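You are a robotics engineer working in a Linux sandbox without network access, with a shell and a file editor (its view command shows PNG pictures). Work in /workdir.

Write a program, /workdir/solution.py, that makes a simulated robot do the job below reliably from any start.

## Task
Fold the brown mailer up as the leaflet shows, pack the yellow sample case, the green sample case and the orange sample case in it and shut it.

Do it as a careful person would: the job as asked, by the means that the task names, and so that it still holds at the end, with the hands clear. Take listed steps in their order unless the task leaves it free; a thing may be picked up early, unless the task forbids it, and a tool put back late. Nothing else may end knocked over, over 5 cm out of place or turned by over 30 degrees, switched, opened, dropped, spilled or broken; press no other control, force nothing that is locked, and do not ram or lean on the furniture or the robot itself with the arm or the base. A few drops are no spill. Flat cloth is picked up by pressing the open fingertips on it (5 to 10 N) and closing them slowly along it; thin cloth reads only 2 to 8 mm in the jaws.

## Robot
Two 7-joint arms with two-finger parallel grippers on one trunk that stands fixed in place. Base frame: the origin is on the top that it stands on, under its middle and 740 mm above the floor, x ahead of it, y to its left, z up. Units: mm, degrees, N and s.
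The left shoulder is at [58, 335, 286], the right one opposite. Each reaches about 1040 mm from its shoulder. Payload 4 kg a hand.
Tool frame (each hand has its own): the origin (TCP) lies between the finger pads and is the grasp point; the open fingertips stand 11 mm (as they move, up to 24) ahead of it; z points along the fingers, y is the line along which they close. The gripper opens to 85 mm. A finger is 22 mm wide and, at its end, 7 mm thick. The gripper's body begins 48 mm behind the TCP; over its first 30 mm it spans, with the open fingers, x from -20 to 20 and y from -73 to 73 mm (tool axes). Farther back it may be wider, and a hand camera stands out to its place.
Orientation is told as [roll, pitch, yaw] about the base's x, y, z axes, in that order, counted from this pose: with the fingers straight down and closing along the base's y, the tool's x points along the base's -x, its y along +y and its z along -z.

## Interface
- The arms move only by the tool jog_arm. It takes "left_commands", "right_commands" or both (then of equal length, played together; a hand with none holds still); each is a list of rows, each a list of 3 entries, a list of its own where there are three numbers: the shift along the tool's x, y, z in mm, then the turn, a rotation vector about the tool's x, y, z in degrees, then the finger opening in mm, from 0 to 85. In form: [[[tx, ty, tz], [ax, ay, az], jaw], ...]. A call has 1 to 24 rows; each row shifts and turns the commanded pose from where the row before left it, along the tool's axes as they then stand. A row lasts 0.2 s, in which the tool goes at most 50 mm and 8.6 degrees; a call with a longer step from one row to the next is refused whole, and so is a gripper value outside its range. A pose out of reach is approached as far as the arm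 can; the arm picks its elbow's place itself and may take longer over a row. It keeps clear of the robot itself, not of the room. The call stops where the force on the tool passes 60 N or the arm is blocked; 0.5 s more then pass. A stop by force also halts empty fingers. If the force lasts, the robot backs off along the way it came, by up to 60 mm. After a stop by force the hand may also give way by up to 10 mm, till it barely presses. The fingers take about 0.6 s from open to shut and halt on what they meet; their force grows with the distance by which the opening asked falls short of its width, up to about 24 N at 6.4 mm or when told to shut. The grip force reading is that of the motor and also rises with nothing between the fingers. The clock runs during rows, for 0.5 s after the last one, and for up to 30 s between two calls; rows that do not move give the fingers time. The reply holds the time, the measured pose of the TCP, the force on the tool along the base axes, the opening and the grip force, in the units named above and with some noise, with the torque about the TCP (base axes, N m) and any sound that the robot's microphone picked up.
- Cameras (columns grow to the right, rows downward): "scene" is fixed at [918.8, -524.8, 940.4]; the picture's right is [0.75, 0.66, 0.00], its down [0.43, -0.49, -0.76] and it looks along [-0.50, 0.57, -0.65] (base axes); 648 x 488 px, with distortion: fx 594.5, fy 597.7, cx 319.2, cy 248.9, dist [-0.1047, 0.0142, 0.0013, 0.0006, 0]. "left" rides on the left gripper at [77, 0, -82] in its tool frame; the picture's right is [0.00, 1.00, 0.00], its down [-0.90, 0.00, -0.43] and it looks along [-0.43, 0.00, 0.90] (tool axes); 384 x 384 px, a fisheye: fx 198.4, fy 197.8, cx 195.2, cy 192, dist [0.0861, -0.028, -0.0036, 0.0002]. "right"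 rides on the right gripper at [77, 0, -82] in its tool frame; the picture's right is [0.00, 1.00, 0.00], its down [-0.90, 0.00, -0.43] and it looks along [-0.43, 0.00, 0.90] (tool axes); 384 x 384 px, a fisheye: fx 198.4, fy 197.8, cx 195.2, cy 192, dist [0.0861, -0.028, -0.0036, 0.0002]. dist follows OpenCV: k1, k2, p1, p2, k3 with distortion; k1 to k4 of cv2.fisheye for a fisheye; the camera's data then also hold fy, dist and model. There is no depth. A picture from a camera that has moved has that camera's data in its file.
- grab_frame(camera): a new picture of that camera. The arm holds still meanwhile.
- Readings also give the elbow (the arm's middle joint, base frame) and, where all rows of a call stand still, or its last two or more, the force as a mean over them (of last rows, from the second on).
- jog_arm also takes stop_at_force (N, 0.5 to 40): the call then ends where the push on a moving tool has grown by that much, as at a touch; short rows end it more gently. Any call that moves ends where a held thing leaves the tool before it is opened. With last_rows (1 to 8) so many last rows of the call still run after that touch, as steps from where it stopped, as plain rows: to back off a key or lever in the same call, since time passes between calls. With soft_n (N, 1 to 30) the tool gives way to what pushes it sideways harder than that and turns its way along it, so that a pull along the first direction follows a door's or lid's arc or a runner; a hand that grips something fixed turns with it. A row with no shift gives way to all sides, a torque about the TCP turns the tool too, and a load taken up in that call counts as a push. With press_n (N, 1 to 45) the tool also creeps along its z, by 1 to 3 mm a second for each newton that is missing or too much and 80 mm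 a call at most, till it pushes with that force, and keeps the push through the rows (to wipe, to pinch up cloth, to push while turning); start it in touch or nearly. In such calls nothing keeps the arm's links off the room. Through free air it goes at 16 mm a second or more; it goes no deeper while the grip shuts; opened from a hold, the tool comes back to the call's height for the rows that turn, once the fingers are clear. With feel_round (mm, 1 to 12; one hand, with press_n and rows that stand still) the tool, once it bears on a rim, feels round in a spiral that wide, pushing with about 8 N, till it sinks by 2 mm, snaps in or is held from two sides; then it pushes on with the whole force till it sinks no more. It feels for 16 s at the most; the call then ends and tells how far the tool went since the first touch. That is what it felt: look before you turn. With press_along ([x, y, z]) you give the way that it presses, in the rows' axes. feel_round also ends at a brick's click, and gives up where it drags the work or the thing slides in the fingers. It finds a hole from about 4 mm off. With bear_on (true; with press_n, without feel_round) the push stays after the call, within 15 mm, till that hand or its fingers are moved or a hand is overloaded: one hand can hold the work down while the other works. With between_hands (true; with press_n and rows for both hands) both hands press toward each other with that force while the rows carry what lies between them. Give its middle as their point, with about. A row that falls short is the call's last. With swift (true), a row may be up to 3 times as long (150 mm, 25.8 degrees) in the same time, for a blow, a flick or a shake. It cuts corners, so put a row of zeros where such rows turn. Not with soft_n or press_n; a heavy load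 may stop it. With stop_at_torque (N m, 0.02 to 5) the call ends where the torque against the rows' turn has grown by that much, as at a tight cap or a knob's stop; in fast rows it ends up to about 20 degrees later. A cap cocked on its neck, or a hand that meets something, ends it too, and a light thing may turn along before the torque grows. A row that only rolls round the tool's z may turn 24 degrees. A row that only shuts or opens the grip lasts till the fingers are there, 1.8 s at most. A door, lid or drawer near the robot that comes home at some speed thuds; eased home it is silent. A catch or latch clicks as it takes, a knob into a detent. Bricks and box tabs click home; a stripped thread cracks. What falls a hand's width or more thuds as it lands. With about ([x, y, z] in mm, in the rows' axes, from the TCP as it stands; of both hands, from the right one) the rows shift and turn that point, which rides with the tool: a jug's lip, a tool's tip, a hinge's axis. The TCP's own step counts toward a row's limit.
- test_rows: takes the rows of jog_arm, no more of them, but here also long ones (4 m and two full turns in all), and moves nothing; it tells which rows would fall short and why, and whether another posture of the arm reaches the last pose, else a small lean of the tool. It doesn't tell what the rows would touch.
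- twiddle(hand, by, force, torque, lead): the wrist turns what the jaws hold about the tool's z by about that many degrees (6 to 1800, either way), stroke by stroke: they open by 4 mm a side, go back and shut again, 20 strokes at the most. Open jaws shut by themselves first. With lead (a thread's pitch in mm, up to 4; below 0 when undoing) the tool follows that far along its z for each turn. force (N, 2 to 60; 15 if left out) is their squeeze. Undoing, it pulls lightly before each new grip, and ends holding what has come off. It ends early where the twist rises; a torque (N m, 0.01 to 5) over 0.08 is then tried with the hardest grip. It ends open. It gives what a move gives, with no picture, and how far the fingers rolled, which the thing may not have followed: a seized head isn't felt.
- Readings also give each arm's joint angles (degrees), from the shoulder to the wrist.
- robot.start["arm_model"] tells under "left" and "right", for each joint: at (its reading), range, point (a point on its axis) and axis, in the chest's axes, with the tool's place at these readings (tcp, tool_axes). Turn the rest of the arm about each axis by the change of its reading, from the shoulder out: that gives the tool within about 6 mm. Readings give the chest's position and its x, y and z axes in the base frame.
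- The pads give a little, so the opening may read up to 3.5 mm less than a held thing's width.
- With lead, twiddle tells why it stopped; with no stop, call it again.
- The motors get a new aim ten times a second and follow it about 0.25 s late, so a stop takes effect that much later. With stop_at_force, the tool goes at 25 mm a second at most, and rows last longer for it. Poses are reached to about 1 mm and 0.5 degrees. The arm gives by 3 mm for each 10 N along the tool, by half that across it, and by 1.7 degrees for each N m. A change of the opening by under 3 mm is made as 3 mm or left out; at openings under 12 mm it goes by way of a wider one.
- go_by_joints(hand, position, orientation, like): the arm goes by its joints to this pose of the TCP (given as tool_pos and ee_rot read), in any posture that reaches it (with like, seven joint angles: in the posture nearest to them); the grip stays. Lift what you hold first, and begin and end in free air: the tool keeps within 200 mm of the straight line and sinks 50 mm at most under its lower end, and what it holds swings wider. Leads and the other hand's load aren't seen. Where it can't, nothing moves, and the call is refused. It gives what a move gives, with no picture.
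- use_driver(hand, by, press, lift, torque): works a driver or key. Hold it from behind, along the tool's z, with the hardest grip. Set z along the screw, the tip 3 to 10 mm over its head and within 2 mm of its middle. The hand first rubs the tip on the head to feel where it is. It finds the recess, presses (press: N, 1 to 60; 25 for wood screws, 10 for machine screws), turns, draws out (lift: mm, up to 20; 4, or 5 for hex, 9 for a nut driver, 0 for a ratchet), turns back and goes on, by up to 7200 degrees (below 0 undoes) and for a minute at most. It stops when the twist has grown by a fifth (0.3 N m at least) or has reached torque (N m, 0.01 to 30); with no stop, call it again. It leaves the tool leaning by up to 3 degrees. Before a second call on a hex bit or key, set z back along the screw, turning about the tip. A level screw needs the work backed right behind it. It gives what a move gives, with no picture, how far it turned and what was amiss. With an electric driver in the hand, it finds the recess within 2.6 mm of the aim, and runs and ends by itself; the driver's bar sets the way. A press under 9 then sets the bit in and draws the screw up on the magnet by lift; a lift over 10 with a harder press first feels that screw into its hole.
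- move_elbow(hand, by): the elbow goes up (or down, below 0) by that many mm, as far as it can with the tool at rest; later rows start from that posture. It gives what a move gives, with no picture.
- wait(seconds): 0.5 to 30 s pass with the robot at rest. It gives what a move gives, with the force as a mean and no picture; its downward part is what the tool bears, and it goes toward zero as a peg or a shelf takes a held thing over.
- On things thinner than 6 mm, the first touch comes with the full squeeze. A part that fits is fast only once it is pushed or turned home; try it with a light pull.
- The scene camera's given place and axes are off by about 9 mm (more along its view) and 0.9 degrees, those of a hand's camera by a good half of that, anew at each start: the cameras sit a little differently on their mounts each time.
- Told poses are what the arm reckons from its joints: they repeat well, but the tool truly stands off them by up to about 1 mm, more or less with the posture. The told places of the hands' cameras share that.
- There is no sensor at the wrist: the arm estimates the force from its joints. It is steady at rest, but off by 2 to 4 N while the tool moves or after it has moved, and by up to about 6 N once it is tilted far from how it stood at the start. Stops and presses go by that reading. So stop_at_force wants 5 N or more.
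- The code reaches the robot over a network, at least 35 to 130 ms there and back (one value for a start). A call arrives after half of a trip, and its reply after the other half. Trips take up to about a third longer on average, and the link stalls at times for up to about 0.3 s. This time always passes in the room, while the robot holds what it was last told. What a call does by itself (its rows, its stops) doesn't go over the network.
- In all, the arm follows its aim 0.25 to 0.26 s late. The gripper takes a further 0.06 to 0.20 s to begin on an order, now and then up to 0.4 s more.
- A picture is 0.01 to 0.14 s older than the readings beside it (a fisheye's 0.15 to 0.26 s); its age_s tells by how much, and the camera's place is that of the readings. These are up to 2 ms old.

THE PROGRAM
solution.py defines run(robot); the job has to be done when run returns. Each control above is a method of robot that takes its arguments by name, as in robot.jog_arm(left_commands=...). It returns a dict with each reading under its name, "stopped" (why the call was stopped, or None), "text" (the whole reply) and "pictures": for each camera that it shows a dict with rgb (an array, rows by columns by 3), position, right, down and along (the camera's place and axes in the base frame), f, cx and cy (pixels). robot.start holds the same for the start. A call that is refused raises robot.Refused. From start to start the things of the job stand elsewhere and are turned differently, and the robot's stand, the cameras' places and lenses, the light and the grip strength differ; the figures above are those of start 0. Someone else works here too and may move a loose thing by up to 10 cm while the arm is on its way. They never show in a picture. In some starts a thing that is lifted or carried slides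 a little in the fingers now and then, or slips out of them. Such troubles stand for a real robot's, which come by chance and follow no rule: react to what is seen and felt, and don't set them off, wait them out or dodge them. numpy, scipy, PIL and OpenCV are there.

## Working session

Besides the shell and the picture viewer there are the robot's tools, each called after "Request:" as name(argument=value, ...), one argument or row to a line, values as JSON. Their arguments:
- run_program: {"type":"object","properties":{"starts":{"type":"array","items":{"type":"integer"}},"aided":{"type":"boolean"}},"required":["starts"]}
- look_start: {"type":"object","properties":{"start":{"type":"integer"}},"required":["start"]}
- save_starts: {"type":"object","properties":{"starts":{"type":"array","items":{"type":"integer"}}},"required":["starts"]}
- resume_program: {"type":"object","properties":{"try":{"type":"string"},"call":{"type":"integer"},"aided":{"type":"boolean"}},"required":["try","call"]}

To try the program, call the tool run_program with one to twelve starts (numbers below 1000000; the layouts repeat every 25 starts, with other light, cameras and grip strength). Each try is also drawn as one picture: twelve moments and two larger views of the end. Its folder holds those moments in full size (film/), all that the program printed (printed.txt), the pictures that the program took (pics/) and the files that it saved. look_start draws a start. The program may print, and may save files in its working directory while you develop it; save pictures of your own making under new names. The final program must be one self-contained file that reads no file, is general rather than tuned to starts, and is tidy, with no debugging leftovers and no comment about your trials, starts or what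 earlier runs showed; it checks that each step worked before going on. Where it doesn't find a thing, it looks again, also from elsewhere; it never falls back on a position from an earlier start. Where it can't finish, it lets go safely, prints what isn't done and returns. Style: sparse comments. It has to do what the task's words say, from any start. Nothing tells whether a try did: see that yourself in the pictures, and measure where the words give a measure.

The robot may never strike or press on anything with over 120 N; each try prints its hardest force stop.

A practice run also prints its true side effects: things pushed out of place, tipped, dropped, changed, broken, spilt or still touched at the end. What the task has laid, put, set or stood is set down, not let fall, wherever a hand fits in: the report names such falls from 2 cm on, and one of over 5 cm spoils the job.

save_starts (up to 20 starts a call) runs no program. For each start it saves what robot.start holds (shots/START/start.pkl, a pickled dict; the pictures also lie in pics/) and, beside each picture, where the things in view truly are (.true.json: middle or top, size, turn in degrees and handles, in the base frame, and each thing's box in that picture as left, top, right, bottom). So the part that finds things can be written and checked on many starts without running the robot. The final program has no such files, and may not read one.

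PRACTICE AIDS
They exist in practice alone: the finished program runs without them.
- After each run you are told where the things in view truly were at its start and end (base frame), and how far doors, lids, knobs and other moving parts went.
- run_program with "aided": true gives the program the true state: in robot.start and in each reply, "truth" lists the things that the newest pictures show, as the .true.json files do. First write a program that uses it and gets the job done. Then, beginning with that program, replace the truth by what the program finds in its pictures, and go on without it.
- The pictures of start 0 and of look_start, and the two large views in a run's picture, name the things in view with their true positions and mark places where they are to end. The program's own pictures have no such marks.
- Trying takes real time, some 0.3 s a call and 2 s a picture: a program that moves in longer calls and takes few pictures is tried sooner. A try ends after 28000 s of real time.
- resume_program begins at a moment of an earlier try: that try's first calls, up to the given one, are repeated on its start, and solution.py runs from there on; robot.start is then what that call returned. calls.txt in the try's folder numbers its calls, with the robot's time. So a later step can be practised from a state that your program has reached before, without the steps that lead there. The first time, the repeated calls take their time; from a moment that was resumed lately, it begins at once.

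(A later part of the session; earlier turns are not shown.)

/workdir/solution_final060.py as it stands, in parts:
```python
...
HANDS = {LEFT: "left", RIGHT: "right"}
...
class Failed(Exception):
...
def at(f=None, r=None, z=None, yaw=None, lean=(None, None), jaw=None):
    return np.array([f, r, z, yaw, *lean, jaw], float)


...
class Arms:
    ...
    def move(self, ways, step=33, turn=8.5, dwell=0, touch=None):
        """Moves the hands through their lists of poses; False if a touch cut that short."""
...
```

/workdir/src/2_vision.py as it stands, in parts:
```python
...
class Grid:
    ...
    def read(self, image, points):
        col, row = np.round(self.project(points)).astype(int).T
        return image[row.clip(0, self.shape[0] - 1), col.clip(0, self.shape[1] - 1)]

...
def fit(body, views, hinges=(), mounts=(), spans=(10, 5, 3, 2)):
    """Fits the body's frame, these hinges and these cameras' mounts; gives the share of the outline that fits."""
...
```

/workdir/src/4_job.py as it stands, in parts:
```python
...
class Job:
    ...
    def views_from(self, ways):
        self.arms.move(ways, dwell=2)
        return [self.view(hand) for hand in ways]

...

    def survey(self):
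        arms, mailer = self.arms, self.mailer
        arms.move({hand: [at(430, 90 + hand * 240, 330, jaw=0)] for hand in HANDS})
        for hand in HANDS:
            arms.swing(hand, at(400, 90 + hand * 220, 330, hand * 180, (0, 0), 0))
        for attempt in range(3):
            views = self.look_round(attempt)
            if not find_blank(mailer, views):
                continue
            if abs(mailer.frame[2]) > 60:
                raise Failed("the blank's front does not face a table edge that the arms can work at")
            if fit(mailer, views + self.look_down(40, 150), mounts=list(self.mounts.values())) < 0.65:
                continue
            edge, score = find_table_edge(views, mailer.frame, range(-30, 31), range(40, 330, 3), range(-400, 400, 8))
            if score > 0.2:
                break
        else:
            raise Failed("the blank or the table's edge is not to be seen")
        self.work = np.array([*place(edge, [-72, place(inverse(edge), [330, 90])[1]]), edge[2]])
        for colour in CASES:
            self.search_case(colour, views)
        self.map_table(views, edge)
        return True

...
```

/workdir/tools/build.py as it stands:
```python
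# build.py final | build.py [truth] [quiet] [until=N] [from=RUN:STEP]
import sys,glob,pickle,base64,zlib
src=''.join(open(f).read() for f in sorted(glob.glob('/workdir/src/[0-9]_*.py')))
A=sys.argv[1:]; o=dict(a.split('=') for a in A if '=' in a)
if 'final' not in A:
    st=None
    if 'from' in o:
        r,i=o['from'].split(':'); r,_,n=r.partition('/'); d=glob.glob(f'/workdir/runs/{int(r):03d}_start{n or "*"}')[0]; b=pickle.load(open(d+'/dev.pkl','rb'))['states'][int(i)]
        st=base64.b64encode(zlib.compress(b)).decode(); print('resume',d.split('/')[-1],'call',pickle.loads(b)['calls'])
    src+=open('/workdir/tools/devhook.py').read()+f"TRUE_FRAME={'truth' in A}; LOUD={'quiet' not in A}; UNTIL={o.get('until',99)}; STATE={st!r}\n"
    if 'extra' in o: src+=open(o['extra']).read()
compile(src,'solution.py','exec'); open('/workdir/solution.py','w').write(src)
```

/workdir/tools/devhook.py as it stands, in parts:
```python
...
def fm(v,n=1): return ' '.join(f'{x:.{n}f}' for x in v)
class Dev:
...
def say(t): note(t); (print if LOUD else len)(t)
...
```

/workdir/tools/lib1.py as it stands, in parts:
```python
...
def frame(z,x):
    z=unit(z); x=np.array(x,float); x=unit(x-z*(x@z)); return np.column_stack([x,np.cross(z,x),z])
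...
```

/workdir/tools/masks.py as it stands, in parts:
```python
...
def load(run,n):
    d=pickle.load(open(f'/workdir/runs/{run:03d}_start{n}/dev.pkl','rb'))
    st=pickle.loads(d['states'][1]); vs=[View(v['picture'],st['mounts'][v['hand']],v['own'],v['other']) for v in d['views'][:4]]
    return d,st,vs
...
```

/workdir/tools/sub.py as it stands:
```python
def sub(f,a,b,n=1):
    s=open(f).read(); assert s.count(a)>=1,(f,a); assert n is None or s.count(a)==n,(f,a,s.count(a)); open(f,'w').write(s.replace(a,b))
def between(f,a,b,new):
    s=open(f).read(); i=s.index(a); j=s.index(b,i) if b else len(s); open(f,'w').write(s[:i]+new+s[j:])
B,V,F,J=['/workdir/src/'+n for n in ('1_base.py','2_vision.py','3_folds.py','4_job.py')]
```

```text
truly, at the start (base frame, mm): brown mailer middle [212.0, 52.0, 2.0], turned 95.0 degrees; yellow sample case middle [207.0, -273.0, 9.0], turned -35.0 degrees; brown mailer inside top [208.0, 52.0, 3.0], turned 95.0 degrees; green sample case middle [118.0, -183.0, 9.0], turned -175.0 degrees; orange sample case middle [173.0, 348.0, 9.0], turned 93.0 degrees; brown mailer right front ear middle [285.0, 178.0, 2.0], turned to -0.0 degrees (shut 90.0, open 0.0); brown mailer front wall middle [297.0, 60.0, 2.0], turned to 0.0 degrees (shut 90.0, open 0.0); brown mailer left front ear middle [307.0, -58.0, 2.0], turned to -0.0 degrees (shut 90.0, open 0.0); brown mailer right outer wall middle [200.0, 182.0, 2.0], turned to -0.0 degrees (shut 90.0, open 0.0); brown mailer right wall top middle [197.0, 217.0, 2.0], turned to 0.0 degrees (shut 90.0, open 0.0); brown mailer left inner wall middle [230.0, -146.0, 2.0], turned to 0.0 degrees (shut 90.0, open 0.0); brown mailer right inner wall middle [194.0, 251.0, 2.0], turned to 0.0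 degrees (shut 90.0, open 0.0); brown mailer left wall top middle [227.0, -112.0, 2.0], turned to 0.0 degrees (shut 90.0, open 0.0); brown mailer left outer wall middle [224.0, -77.0, 2.0], turned to -0.0 degrees (shut 90.0, open 0.0); red cord reel middle [260.0, -375.0, 15.0], turned 90.0 degrees
truly, at the end (base frame, mm): brown mailer right wall top middle [329.0, 185.0, 65.0], turned to 82.8 degrees (shut 90.0, open 0.0); brown mailer left wall top middle [338.0, -5.0, 65.0], turned to 82.8 degrees (shut 90.0, open 0.0); brown mailer right outer wall middle [329.0, 188.0, 33.0], turned to 89.6 degrees (shut 90.0, open 0.0); brown mailer left outer wall middle [339.0, -8.0, 33.0], turned to 89.6 degrees (shut 90.0, open 0.0); brown mailer right lid wing middle [328.0, 175.0, 39.0], turned to 94.5 degrees (shut 90.0, open 0.0); brown mailer left lid wing middle [337.0, 4.0, 39.0], turned to 92.0 degrees (shut 90.0, open 0.0); brown mailer right inner wall middle [329.0, 181.0, 34.0], turned to 96.5 degrees (shut 90.0, open 0.0); brown mailer left inner wall middle [338.0, -1.0, 34.0], turned to 96.5 degrees (shut 90.0, open 0.0); brown mailer lid middle [333.0, 90.0, 62.0], turned to 91.3 degrees (shut 90.0, open 0.0); brown mailer back wall middle [280.0, 87.0, 33.0], turned to 91.2 degrees (shut 90.0, open 0.0); brown mailer front wall middle [388.0, 93.0, 33.0], turned to 89.2 degrees (shut 90.0, open 0.0); red cord reel middle [260.0, -375.0, 15.0], turned 90.0 degrees; rod knob middle [150.0, -380.0, 11.0], turned -90.0 degrees; blue cord reel middle [230.0, -475.0, 15.0], turned 90.0 degrees
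truly, parts that move: brown mailer right front ear turns from 90 (shut) to 0 (open) degrees: -0 at the start, -14.5 to 159.2 on the way, 89.5 at the end; brown mailer front wall turns from 90 (shut) to 0 (open) degrees: 0 at the start, 0 to 141.9 on the way, 89.2 at the end; brown mailer left front ear turns from 90 (shut) to 0 (open) degrees: -0 at the start, -14.5 to 157.6 on the way, 89.5 at the end; brown mailer right outer wall turns from 90 (shut) to 0 (open) degrees: -0 at the start, -0.1 to 90.3 on the way, 89.6 at the end; brown mailer right wall top turns from 90 (shut) to 0 (open) degrees: 0 at the start, 0 to 98.8 on the way, 82.8 at the end; brown mailer left inner wall turns from 90 (shut) to 0 (open) degrees: 0 at the start, 0 to 107 on the way, 96.5 at the end; brown mailer right inner wall turns from 90 (shut) to 0 (open) degrees: 0 at the start, 0 to 108.8 on the way, 96.5 at the end; brown mailer left wall top turns from 90 (shut) to 0 (open) degrees: 0 at the start, -0.3 to 98.5 on the way, 82.8 at the end
The mailer is folded, packed and shut.

start 123: the program ran to its end; ended at 866 s after 410 calls; force stops 0; side effects: none; picture: runs/067_start123/film.png
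truly, at the start (base frame, mm): brown mailer middle [228.0, 137.0, 2.0], turned 78.0 degrees; yellow sample case middle [236.0, -192.0, 9.0], turned -99.0 degrees; brown mailer inside top [224.0, 138.0, 3.0], turned 78.0 degrees; green sample case middle [-2.0, -219.0, 9.0], turned -167.0 degrees; orange sample case middle [187.0, 450.0, 9.0], turned -70.0 degrees; brown mailer left front ear middle [286.0, 4.0, 2.0], turned to -0.0 degrees (shut 90.0, open 0.0); brown mailer front wall middle [311.0, 120.0, 2.0], turned to 0.0 degrees (shut 90.0, open 0.0); brown mailer left outer wall middle [201.0, 10.0, 2.0], turned to -0.0 degrees (shut 90.0, open 0.0); brown mailer left wall top middle [194.0, -24.0, 2.0], turned to 0.0 degrees (shut 90.0, open 0.0); brown mailer left inner wall middle [187.0, -57.0, 2.0], turned to 0.0 degrees (shut 90.0, open 0.0); brown mailer right front ear middle [335.0, 236.0, 2.0], turned to -0.0 degrees (shut 90.0, open 0.0); brown mailer left back ear middle [121.0, 38.0, 2.0], turned to 0.0 degrees (shut 90.0, open 0.0); brown mailer right inner wall middle [269.0, 332.0, 2.0], turned to 0.0 degrees (shut 90.0, open 0.0); brown mailer back wall middle [144.0, 155.0, 2.0], turned to -0.0 degrees (shut 90.0, open 0.0); brown mailer right outer wall middle [255.0, 265.0, 2.0], turned to -0.0 degrees (shut 90.0, open 0.0); brown mailer right wall top middle [262.0, 299.0, 2.0], turned to 0.0 degrees (shut 90.0, open 0.0)
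truly, at the end (base frame, mm): brown mailer right wall top middle [327.0, 185.0, 65.0], turned to 85.6 degrees (shut 90.0, open 0.0); brown mailer left wall top middle [328.0, -5.0, 65.0], turned to 81.8 degrees (shut 90.0, open 0.0); brown mailer right outer wall middle [327.0, 189.0, 33.0], turned to 89.6 degrees (shut 90.0, open 0.0); brown mailer right lid wing middle [326.0, 176.0, 39.0], turned to 91.9 degrees (shut 90.0, open 0.0); brown mailer left outer wall middle [328.0, -8.0, 33.0], turned to 89.6 degrees (shut 90.0, open 0.0); brown mailer left lid wing middle [327.0, 4.0, 39.0], turned to 91.7 degrees (shut 90.0, open 0.0); brown mailer right inner wall middle [327.0, 181.0, 34.0], turned to 93.8 degrees (shut 90.0, open 0.0); brown mailer left inner wall middle [328.0, -1.0, 35.0], turned to 97.5 degrees (shut 90.0, open 0.0); brown mailer lid middle [327.0, 90.0, 62.0], turned to 91.4 degrees (shut 90.0, open 0.0); brown mailer back wall middle [274.0, 90.0, 33.0], turned to 91.2 degrees (shut 90.0, open 0.0); red cord reel middle [260.0, -325.0, 15.0], turned 90.0 degrees; brown mailer tuck flap middle [379.0, 90.0, 32.0], turned to 88.2 degrees (shut 90.0, open 0.0); brown mailer front wall middle [382.0, 90.0, 33.0], turned to 89.2 degrees (shut 90.0, open 0.0); rod knob middle [150.0, -330.0, 11.0], turned -90.0 degrees; blue cord reel middle [230.0, -425.0, 15.0], turned 90.0 degrees; yellow cord reel middle [110.0, -420.0, 15.0], turned 90.0 degrees
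truly, parts that move: brown mailer left front ear turns from 90 (shut) to 0 (open) degrees: -0 at the start, -15.8 to 158.2 on the way, 89.5 at the end; brown mailer front wall turns from 90 (shut) to 0 (open) degrees: 0 at the start, 0 to 142.2 on the way, 89.2 at the end; brown mailer left outer wall turns from 90 (shut) to 0 (open) degrees: -0 at the start, -0 to 90.4 on the way, 89.6 at the end; brown mailer left wall top turns from 90 (shut) to 0 (open) degrees: 0 at the start, -0.4 to 98.5 on the way, 81.8 at the end; brown mailer left inner wall turns from 90 (shut) to 0 (open) degrees: 0 at the start, 0 to 109.3 on the way, 97.5 at the end; brown mailer right front ear turns from 90 (shut) to 0 (open) degrees: -0 at the start, -15.8 to 158 on the way, 89.5 at the end; brown mailer left back ear turns from 90 (shut) to 0 (open) degrees: 0 at the start, -64.2 to 150.7 on the way, 89.5 at the end; brown mailer right inner wall turns from 90 (shut) to 0 (open) degrees: 0 at the start, -0.1 to 108.9 on the way, 93.8 at the end
The mailer is folded, packed and shut.

start 124: the program ran to its end; ended at 836 s after 398 calls; force stops 0; side effects: none; picture: runs/067_start124/film.png
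truly, at the start (base frame, mm): brown mailer middle [199.0, 82.0, 2.0], turned 124.0 degrees; yellow sample case middle [226.0, -257.0, 9.0], turned -42.0 degrees; brown mailer inside top [196.0, 80.0, 3.0], turned 124.0 degrees; green sample case middle [101.0, -221.0, 9.0], turned -89.0 degrees; orange sample case middle [325.0, 333.0, 9.0], turned -153.0 degrees; brown mailer front wall middle [270.0, 130.0, 2.0], turned to 0.0 degrees (shut 90.0, open 0.0); brown mailer left inner wall middle [309.0, -83.0, 2.0], turned to 0.0 degrees (shut 90.0, open 0.0); brown mailer right front ear middle [203.0, 228.0, 2.0], turned to -0.0 degrees (shut 90.0, open 0.0); brown mailer left wall top middle [290.0, -55.0, 2.0], turned to 0.0 degrees (shut 90.0, open 0.0); brown mailer left front ear middle [335.0, 30.0, 2.0], turned to -0.0 degrees (shut 90.0, open 0.0); brown mailer left outer wall middle [271.0, -26.0, 2.0], turned to -0.0 degrees (shut 90.0, open 0.0); brown mailer left back ear middle [195.0, -63.0, 2.0], turned to 0.0 degrees (shut 90.0, open 0.0); brown mailer right outer wall middle [127.0, 191.0, 2.0], turned to -0.0 degrees (shut 90.0, open 0.0); red cord reel middle [260.0, -375.0, 15.0], turned 90.0 degrees; brown mailer right wall top middle [108.0, 220.0, 2.0], turned to 0.0 degrees (shut 90.0, open 0.0); brown mailer right inner wall middle [89.0, 248.0, 2.0], turned to 0.0 degrees (shut 90.0, open 0.0)
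truly, at the end (base frame, mm): brown mailer left wall top middle [334.0, -10.0, 65.0], turned to 83.9 degrees (shut 90.0, open 0.0); brown mailer right wall top middle [330.0, 180.0, 65.0], turned to 85.3 degrees (shut 90.0, open 0.0); brown mailer left outer wall middle [334.0, -13.0, 33.0], turned to 89.6 degrees (shut 90.0, open 0.0); brown mailer left lid wing middle [333.0, -1.0, 39.0], turned to 92.5 degrees (shut 90.0, open 0.0); brown mailer right outer wall middle [330.0, 184.0, 33.0], turned to 89.6 degrees (shut 90.0, open 0.0); brown mailer right lid wing middle [329.0, 172.0, 39.0], turned to 91.0 degrees (shut 90.0, open 0.0); brown mailer left inner wall middle [334.0, -6.0, 34.0], turned to 95.4 degrees (shut 90.0, open 0.0); brown mailer right inner wall middle [330.0, 176.0, 34.0], turned to 94.0 degrees (shut 90.0, open 0.0); brown mailer lid middle [332.0, 85.0, 62.0], turned to 91.3 degrees (shut 90.0, open 0.0); brown mailer back wall middle [279.0, 84.0, 33.0], turned to 91.2 degrees (shut 90.0, open 0.0); brown mailer front wall middle [386.0, 86.0, 33.0], turned to 89.2 degrees (shut 90.0, open 0.0); red cord reel middle [260.0, -375.0, 15.0], turned 90.0 degrees; rod knob middle [150.0, -380.0, 11.0], turned -90.0 degrees; blue cord reel middle [230.0, -475.0, 15.0], turned 90.0 degrees
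truly, parts that move: brown mailer front wall turns from 90 (shut) to 0 (open) degrees: 0 at the start, -0.1 to 141.9 on the way, 89.2 at the end; brown mailer left inner wall turns from 90 (shut) to 0 (open) degrees: 0 at the start, 0 to 108.6 on the way, 95.4 at the end; brown mailer right front ear turns from 90 (shut) to 0 (open) degrees: -0 at the start, -14.4 to 155.3 on the way, 89.5 at the end; brown mailer left wall top turns from 90 (shut) to 0 (open) degrees: 0 at the start, -0.4 to 98.5 on the way, 83.9 at the end; brown mailer left front ear turns from 90 (shut) to 0 (open) degrees: -0 at the start, -14.4 to 158.6 on the way, 89.5 at the end; brown mailer left outer wall turns from 90 (shut) to 0 (open) degrees: -0 at the start, -0 to 90.4 on the way, 89.6 at the end; brown mailer left back ear turns from 90 (shut) to 0 (open) degrees: 0 at the start, -61.4 to 155.1 on the way, 89.5 at the end; brown mailer right outer wall turns from 90 (shut) to 0 (open) degrees: -0 at the start, -0 to 90 on the way, 89.6 at the end
The mailer is folded, packed and shut.

start 125: the program ran to its end; ended at 900 s after 416 calls; force stops 0; side effects: none; picture: runs/067_start125/film.png
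truly, at the start (base frame, mm): brown mailer middle [194.0, 156.0, 2.0], turned 113.0 degrees; yellow sample case middle [159.0, -75.0, 9.0], turned 76.0 degrees; brown mailer inside top [191.0, 154.0, 3.0], turned 113.0 degrees; green sample case middle [65.0, -137.0, 9.0], turned -60.0 degrees; orange sample case middle [317.0, 378.0, 9.0], turned -11.0 degrees; brown mailer left front ear middle [318.0, 79.0, 2.0], turned to -0.0 degrees (shut 90.0, open 0.0); brown mailer left inner wall middle [271.0, -28.0, 2.0], turned to -0.0 degrees (shut 90.0, open 0.0); brown mailer left wall top middle [258.0, 4.0, 2.0], turned to -0.0 degrees (shut 90.0, open 0.0); brown mailer left outer wall middle [245.0, 36.0, 2.0], turned to 0.0 degrees (shut 90.0, open 0.0); brown mailer front wall middle [273.0, 189.0, 2.0], turned to 0.0 degrees (shut 90.0, open 0.0); brown mailer left back ear middle [163.0, 14.0, 2.0], turned to 0.0 degrees (shut 90.0, open 0.0); brown mailer back wall middle [115.0, 123.0, 2.0], turned to 0.0 degrees (shut 90.0, open 0.0); brown mailer left lid wing middle [81.0, -11.0, 2.0], turned to 0.0 degrees (shut 90.0, open 0.0); brown mailer right front ear middle [226.0, 298.0, 2.0], turned to -0.0 degrees (shut 90.0, open 0.0); brown mailer lid middle [38.0, 90.0, 2.0], turned to 0.0 degrees (shut 90.0, open 0.0); brown mailer right outer wall middle [144.0, 276.0, 2.0], turned to -0.0 degrees (shut 90.0, open 0.0)
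truly, at the end (base frame, mm): brown mailer right wall top middle [335.0, 187.0, 65.0], turned to 86.0 degrees (shut 90.0, open 0.0); brown mailer left wall top middle [337.0, -3.0, 65.0], turned to 82.5 degrees (shut 90.0, open 0.0); brown mailer right outer wall middle [335.0, 190.0, 33.0], turned to 89.6 degrees (shut 90.0, open 0.0); brown mailer left outer wall middle [337.0, -7.0, 33.0], turned to 89.6 degrees (shut 90.0, open 0.0); brown mailer right lid wing middle [334.0, 177.0, 39.0], turned to 93.2 degrees (shut 90.0, open 0.0); brown mailer left lid wing middle [335.0, 6.0, 39.0], turned to 92.1 degrees (shut 90.0, open 0.0); brown mailer right inner wall middle [335.0, 183.0, 34.0], turned to 93.3 degrees (shut 90.0, open 0.0); brown mailer left inner wall middle [336.0, 0.0, 34.0], turned to 96.8 degrees (shut 90.0, open 0.0); brown mailer lid middle [335.0, 92.0, 62.0], turned to 91.4 degrees (shut 90.0, open 0.0); brown mailer back wall middle [282.0, 91.0, 33.0], turned to 91.1 degrees (shut 90.0, open 0.0); red cord reel middle [260.0, -325.0, 15.0], turned 90.0 degrees; brown mailer front wall middle [390.0, 92.0, 33.0], turned to 89.2 degrees (shut 90.0, open 0.0); rod knob middle [150.0, -330.0, 11.0], turned -90.0 degrees; blue cord reel middle [230.0, -425.0, 15.0], turned 90.0 degrees; yellow cord reel middle [110.0, -420.0, 15.0], turned 90.0 degrees
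truly, parts that move: brown mailer left front ear turns from 90 (shut) to 0 (open) degrees: -0 at the start, -14.9 to 159.8 on the way, 89.5 at the end; brown mailer left inner wall turns from 90 (shut) to 0 (open) degrees: -0 at the start, -0 to 109.5 on the way, 96.8 at the end; brown mailer left wall top turns from 90 (shut) to 0 (open) degrees: -0 at the start, -0.3 to 99 on the way, 82.5 at the end; brown mailer left outer wall turns from 90 (shut) to 0 (open) degrees: 0 at the start, 0 to 90.4 on the way, 89.6 at the end; brown mailer front wall turns from 90 (shut) to 0 (open) degrees: 0 at the start, 0 to 142.1 on the way, 89.2 at the end; brown mailer left back ear turns from 90 (shut) to 0 (open) degrees: 0 at the start, -59.6 to 157.2 on the way, 89.5 at the end; brown mailer back wall turns from 90 (shut) to 0 (open) degrees: 0 at the start, 0 to 157.1 on the way, 91.1 at the end; brown mailer left lid wing turns from 90 (shut) to 0 (open) degrees: 0 at the start, 0 to 158.3 on the way, 92.1 at the end
The mailer is folded, packed and shut.
```

```bash
cd /workdir; cat runs/067_start121/calls.txt; ls runs/067_start121/film; python3 - <<'E'
from PIL import Image
import glob
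fs=sorted(glob.glob('/workdir/runs/067_start121/film/*'))
ims=[Image.open(f).convert('RGB').resize((486,366)) for f in (fs[0],fs[len(fs)//2-1],fs[len(fs)//2+1])]
o=Image.new('RGB',(486*3,366))
for i,m in enumerate(ims): o.paste(m,(486*i,0))
o.save('/workdir/view/s121.png')
# last look into the mailer and last hand picture of every successful try
import json,numpy as np
o=Image.new('RGB',(11*140,2*170))
for i,d in enumerate([d for d in sorted(glob.glob('/workdir/runs/067_start*')) if not d.endswith('121')]):
    js=sorted(glob.glob(d+'/pics/*_left.json'))
    inn=[j for j in js if 200<json.load(open(j))['position'][2]<245 and abs(json.load(open(j))['position'][1]-90)<25][-1]
    o.paste(Image.open(inn[:-4]+'png').crop((72,20,312,260)).resize((140,140)),(140*i,0))
    o.paste(Image.open(js[-1][:-4]+'png').crop((130,20,370,260)).resize((140,140)),(140*i,150))
o.crop((0,0,1540,290)).save('/workdir/view/ends.png')
E
```

```text
1 2.5 s jog_arm
2 11.8 s go_by_joints
3 13.1 s go_by_joints
4 14.5 s jog_arm
5 16.1 s jog_arm
00_0s.png
01_0s.png
02_0s.png
03_12s.png
04_12s.png
05_12s.png
06_12s.png
07_12s.png
08_12s.png
09_16s.png
10_16s.png
11_16s.png
```

View /workdir/view/s121.png

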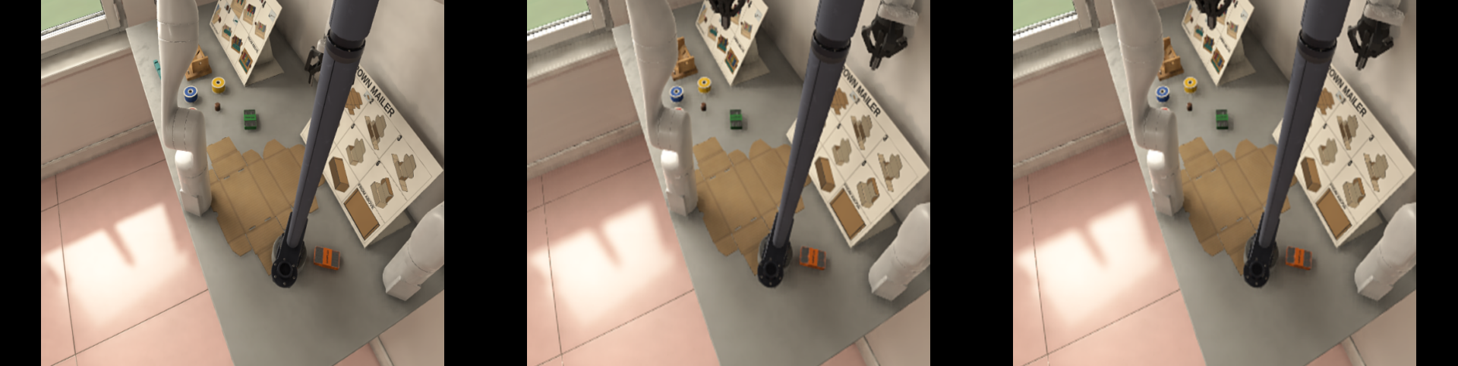

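View /workdir/view/ends.png

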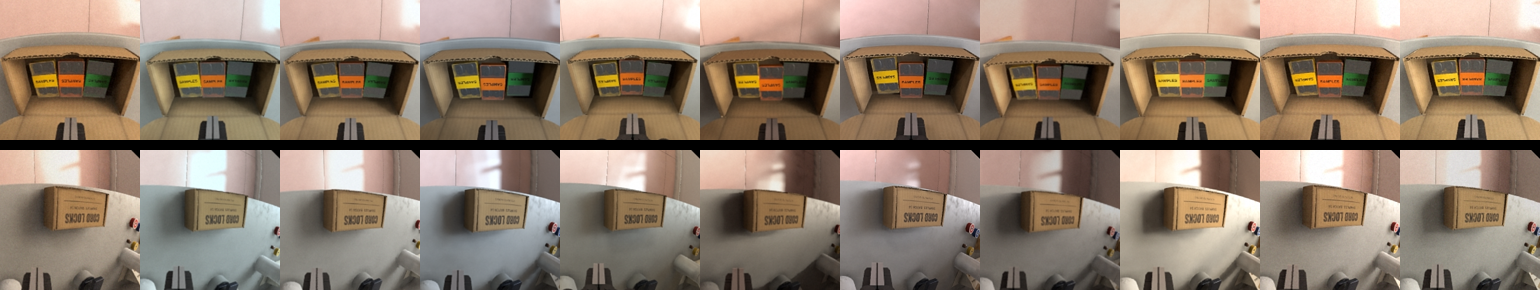

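```bash
cd /workdir; python3 - <<'E'
exec(open('/workdir/tools/sub.py').read())
sub(J,"""    def survey(self):
        arms, mailer = self.arms, self.mailer
""","""    def sees_blank(self, views):
        if not find_blank(self.mailer, views):
            return False
        ahead = abs(self.mailer.frame[2]) < 60
        if not ahead and fit(self.mailer, views) > 0.6:
            raise Failed("the blank's front does not face a table edge that the arms can work at")
        return ahead

    def survey(self):
        arms, mailer = self.arms, self.mailer
        # Where the blank faces another way, a wall may stand ahead: look before the arms reach out.
        self.sees_blank(self.views_from({hand: [at(290, 110 + hand * 170, 330, jaw=0)] for hand in HANDS}))
""")
sub(J,"""        arms.move({hand: [at(430, 90 + hand * 240, 330, jaw=0)] for hand in HANDS})""","""        arms.move({hand: [at(430, 90 + hand * 240)] for hand in HANDS})""")
sub(J,"""            if not find_blank(mailer, views):
                continue
            if abs(mailer.frame[2]) > 60:
                raise Failed("the blank's front does not face a table edge that the arms can work at")
""","""            if not self.sees_blank(views):
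                continue
""")
E
cat > tools/x_blank.py <<'E'
_fb=find_blank
def find_blank(m,v):
    r=_fb(m,v); say(f'  blank {r} {fm(m.frame,0)} true {fm(Dev.box,0)}'); return r
E
python3 tools/build.py until=0 extra=tools/x_blank.py
```

```text
(no output)
```

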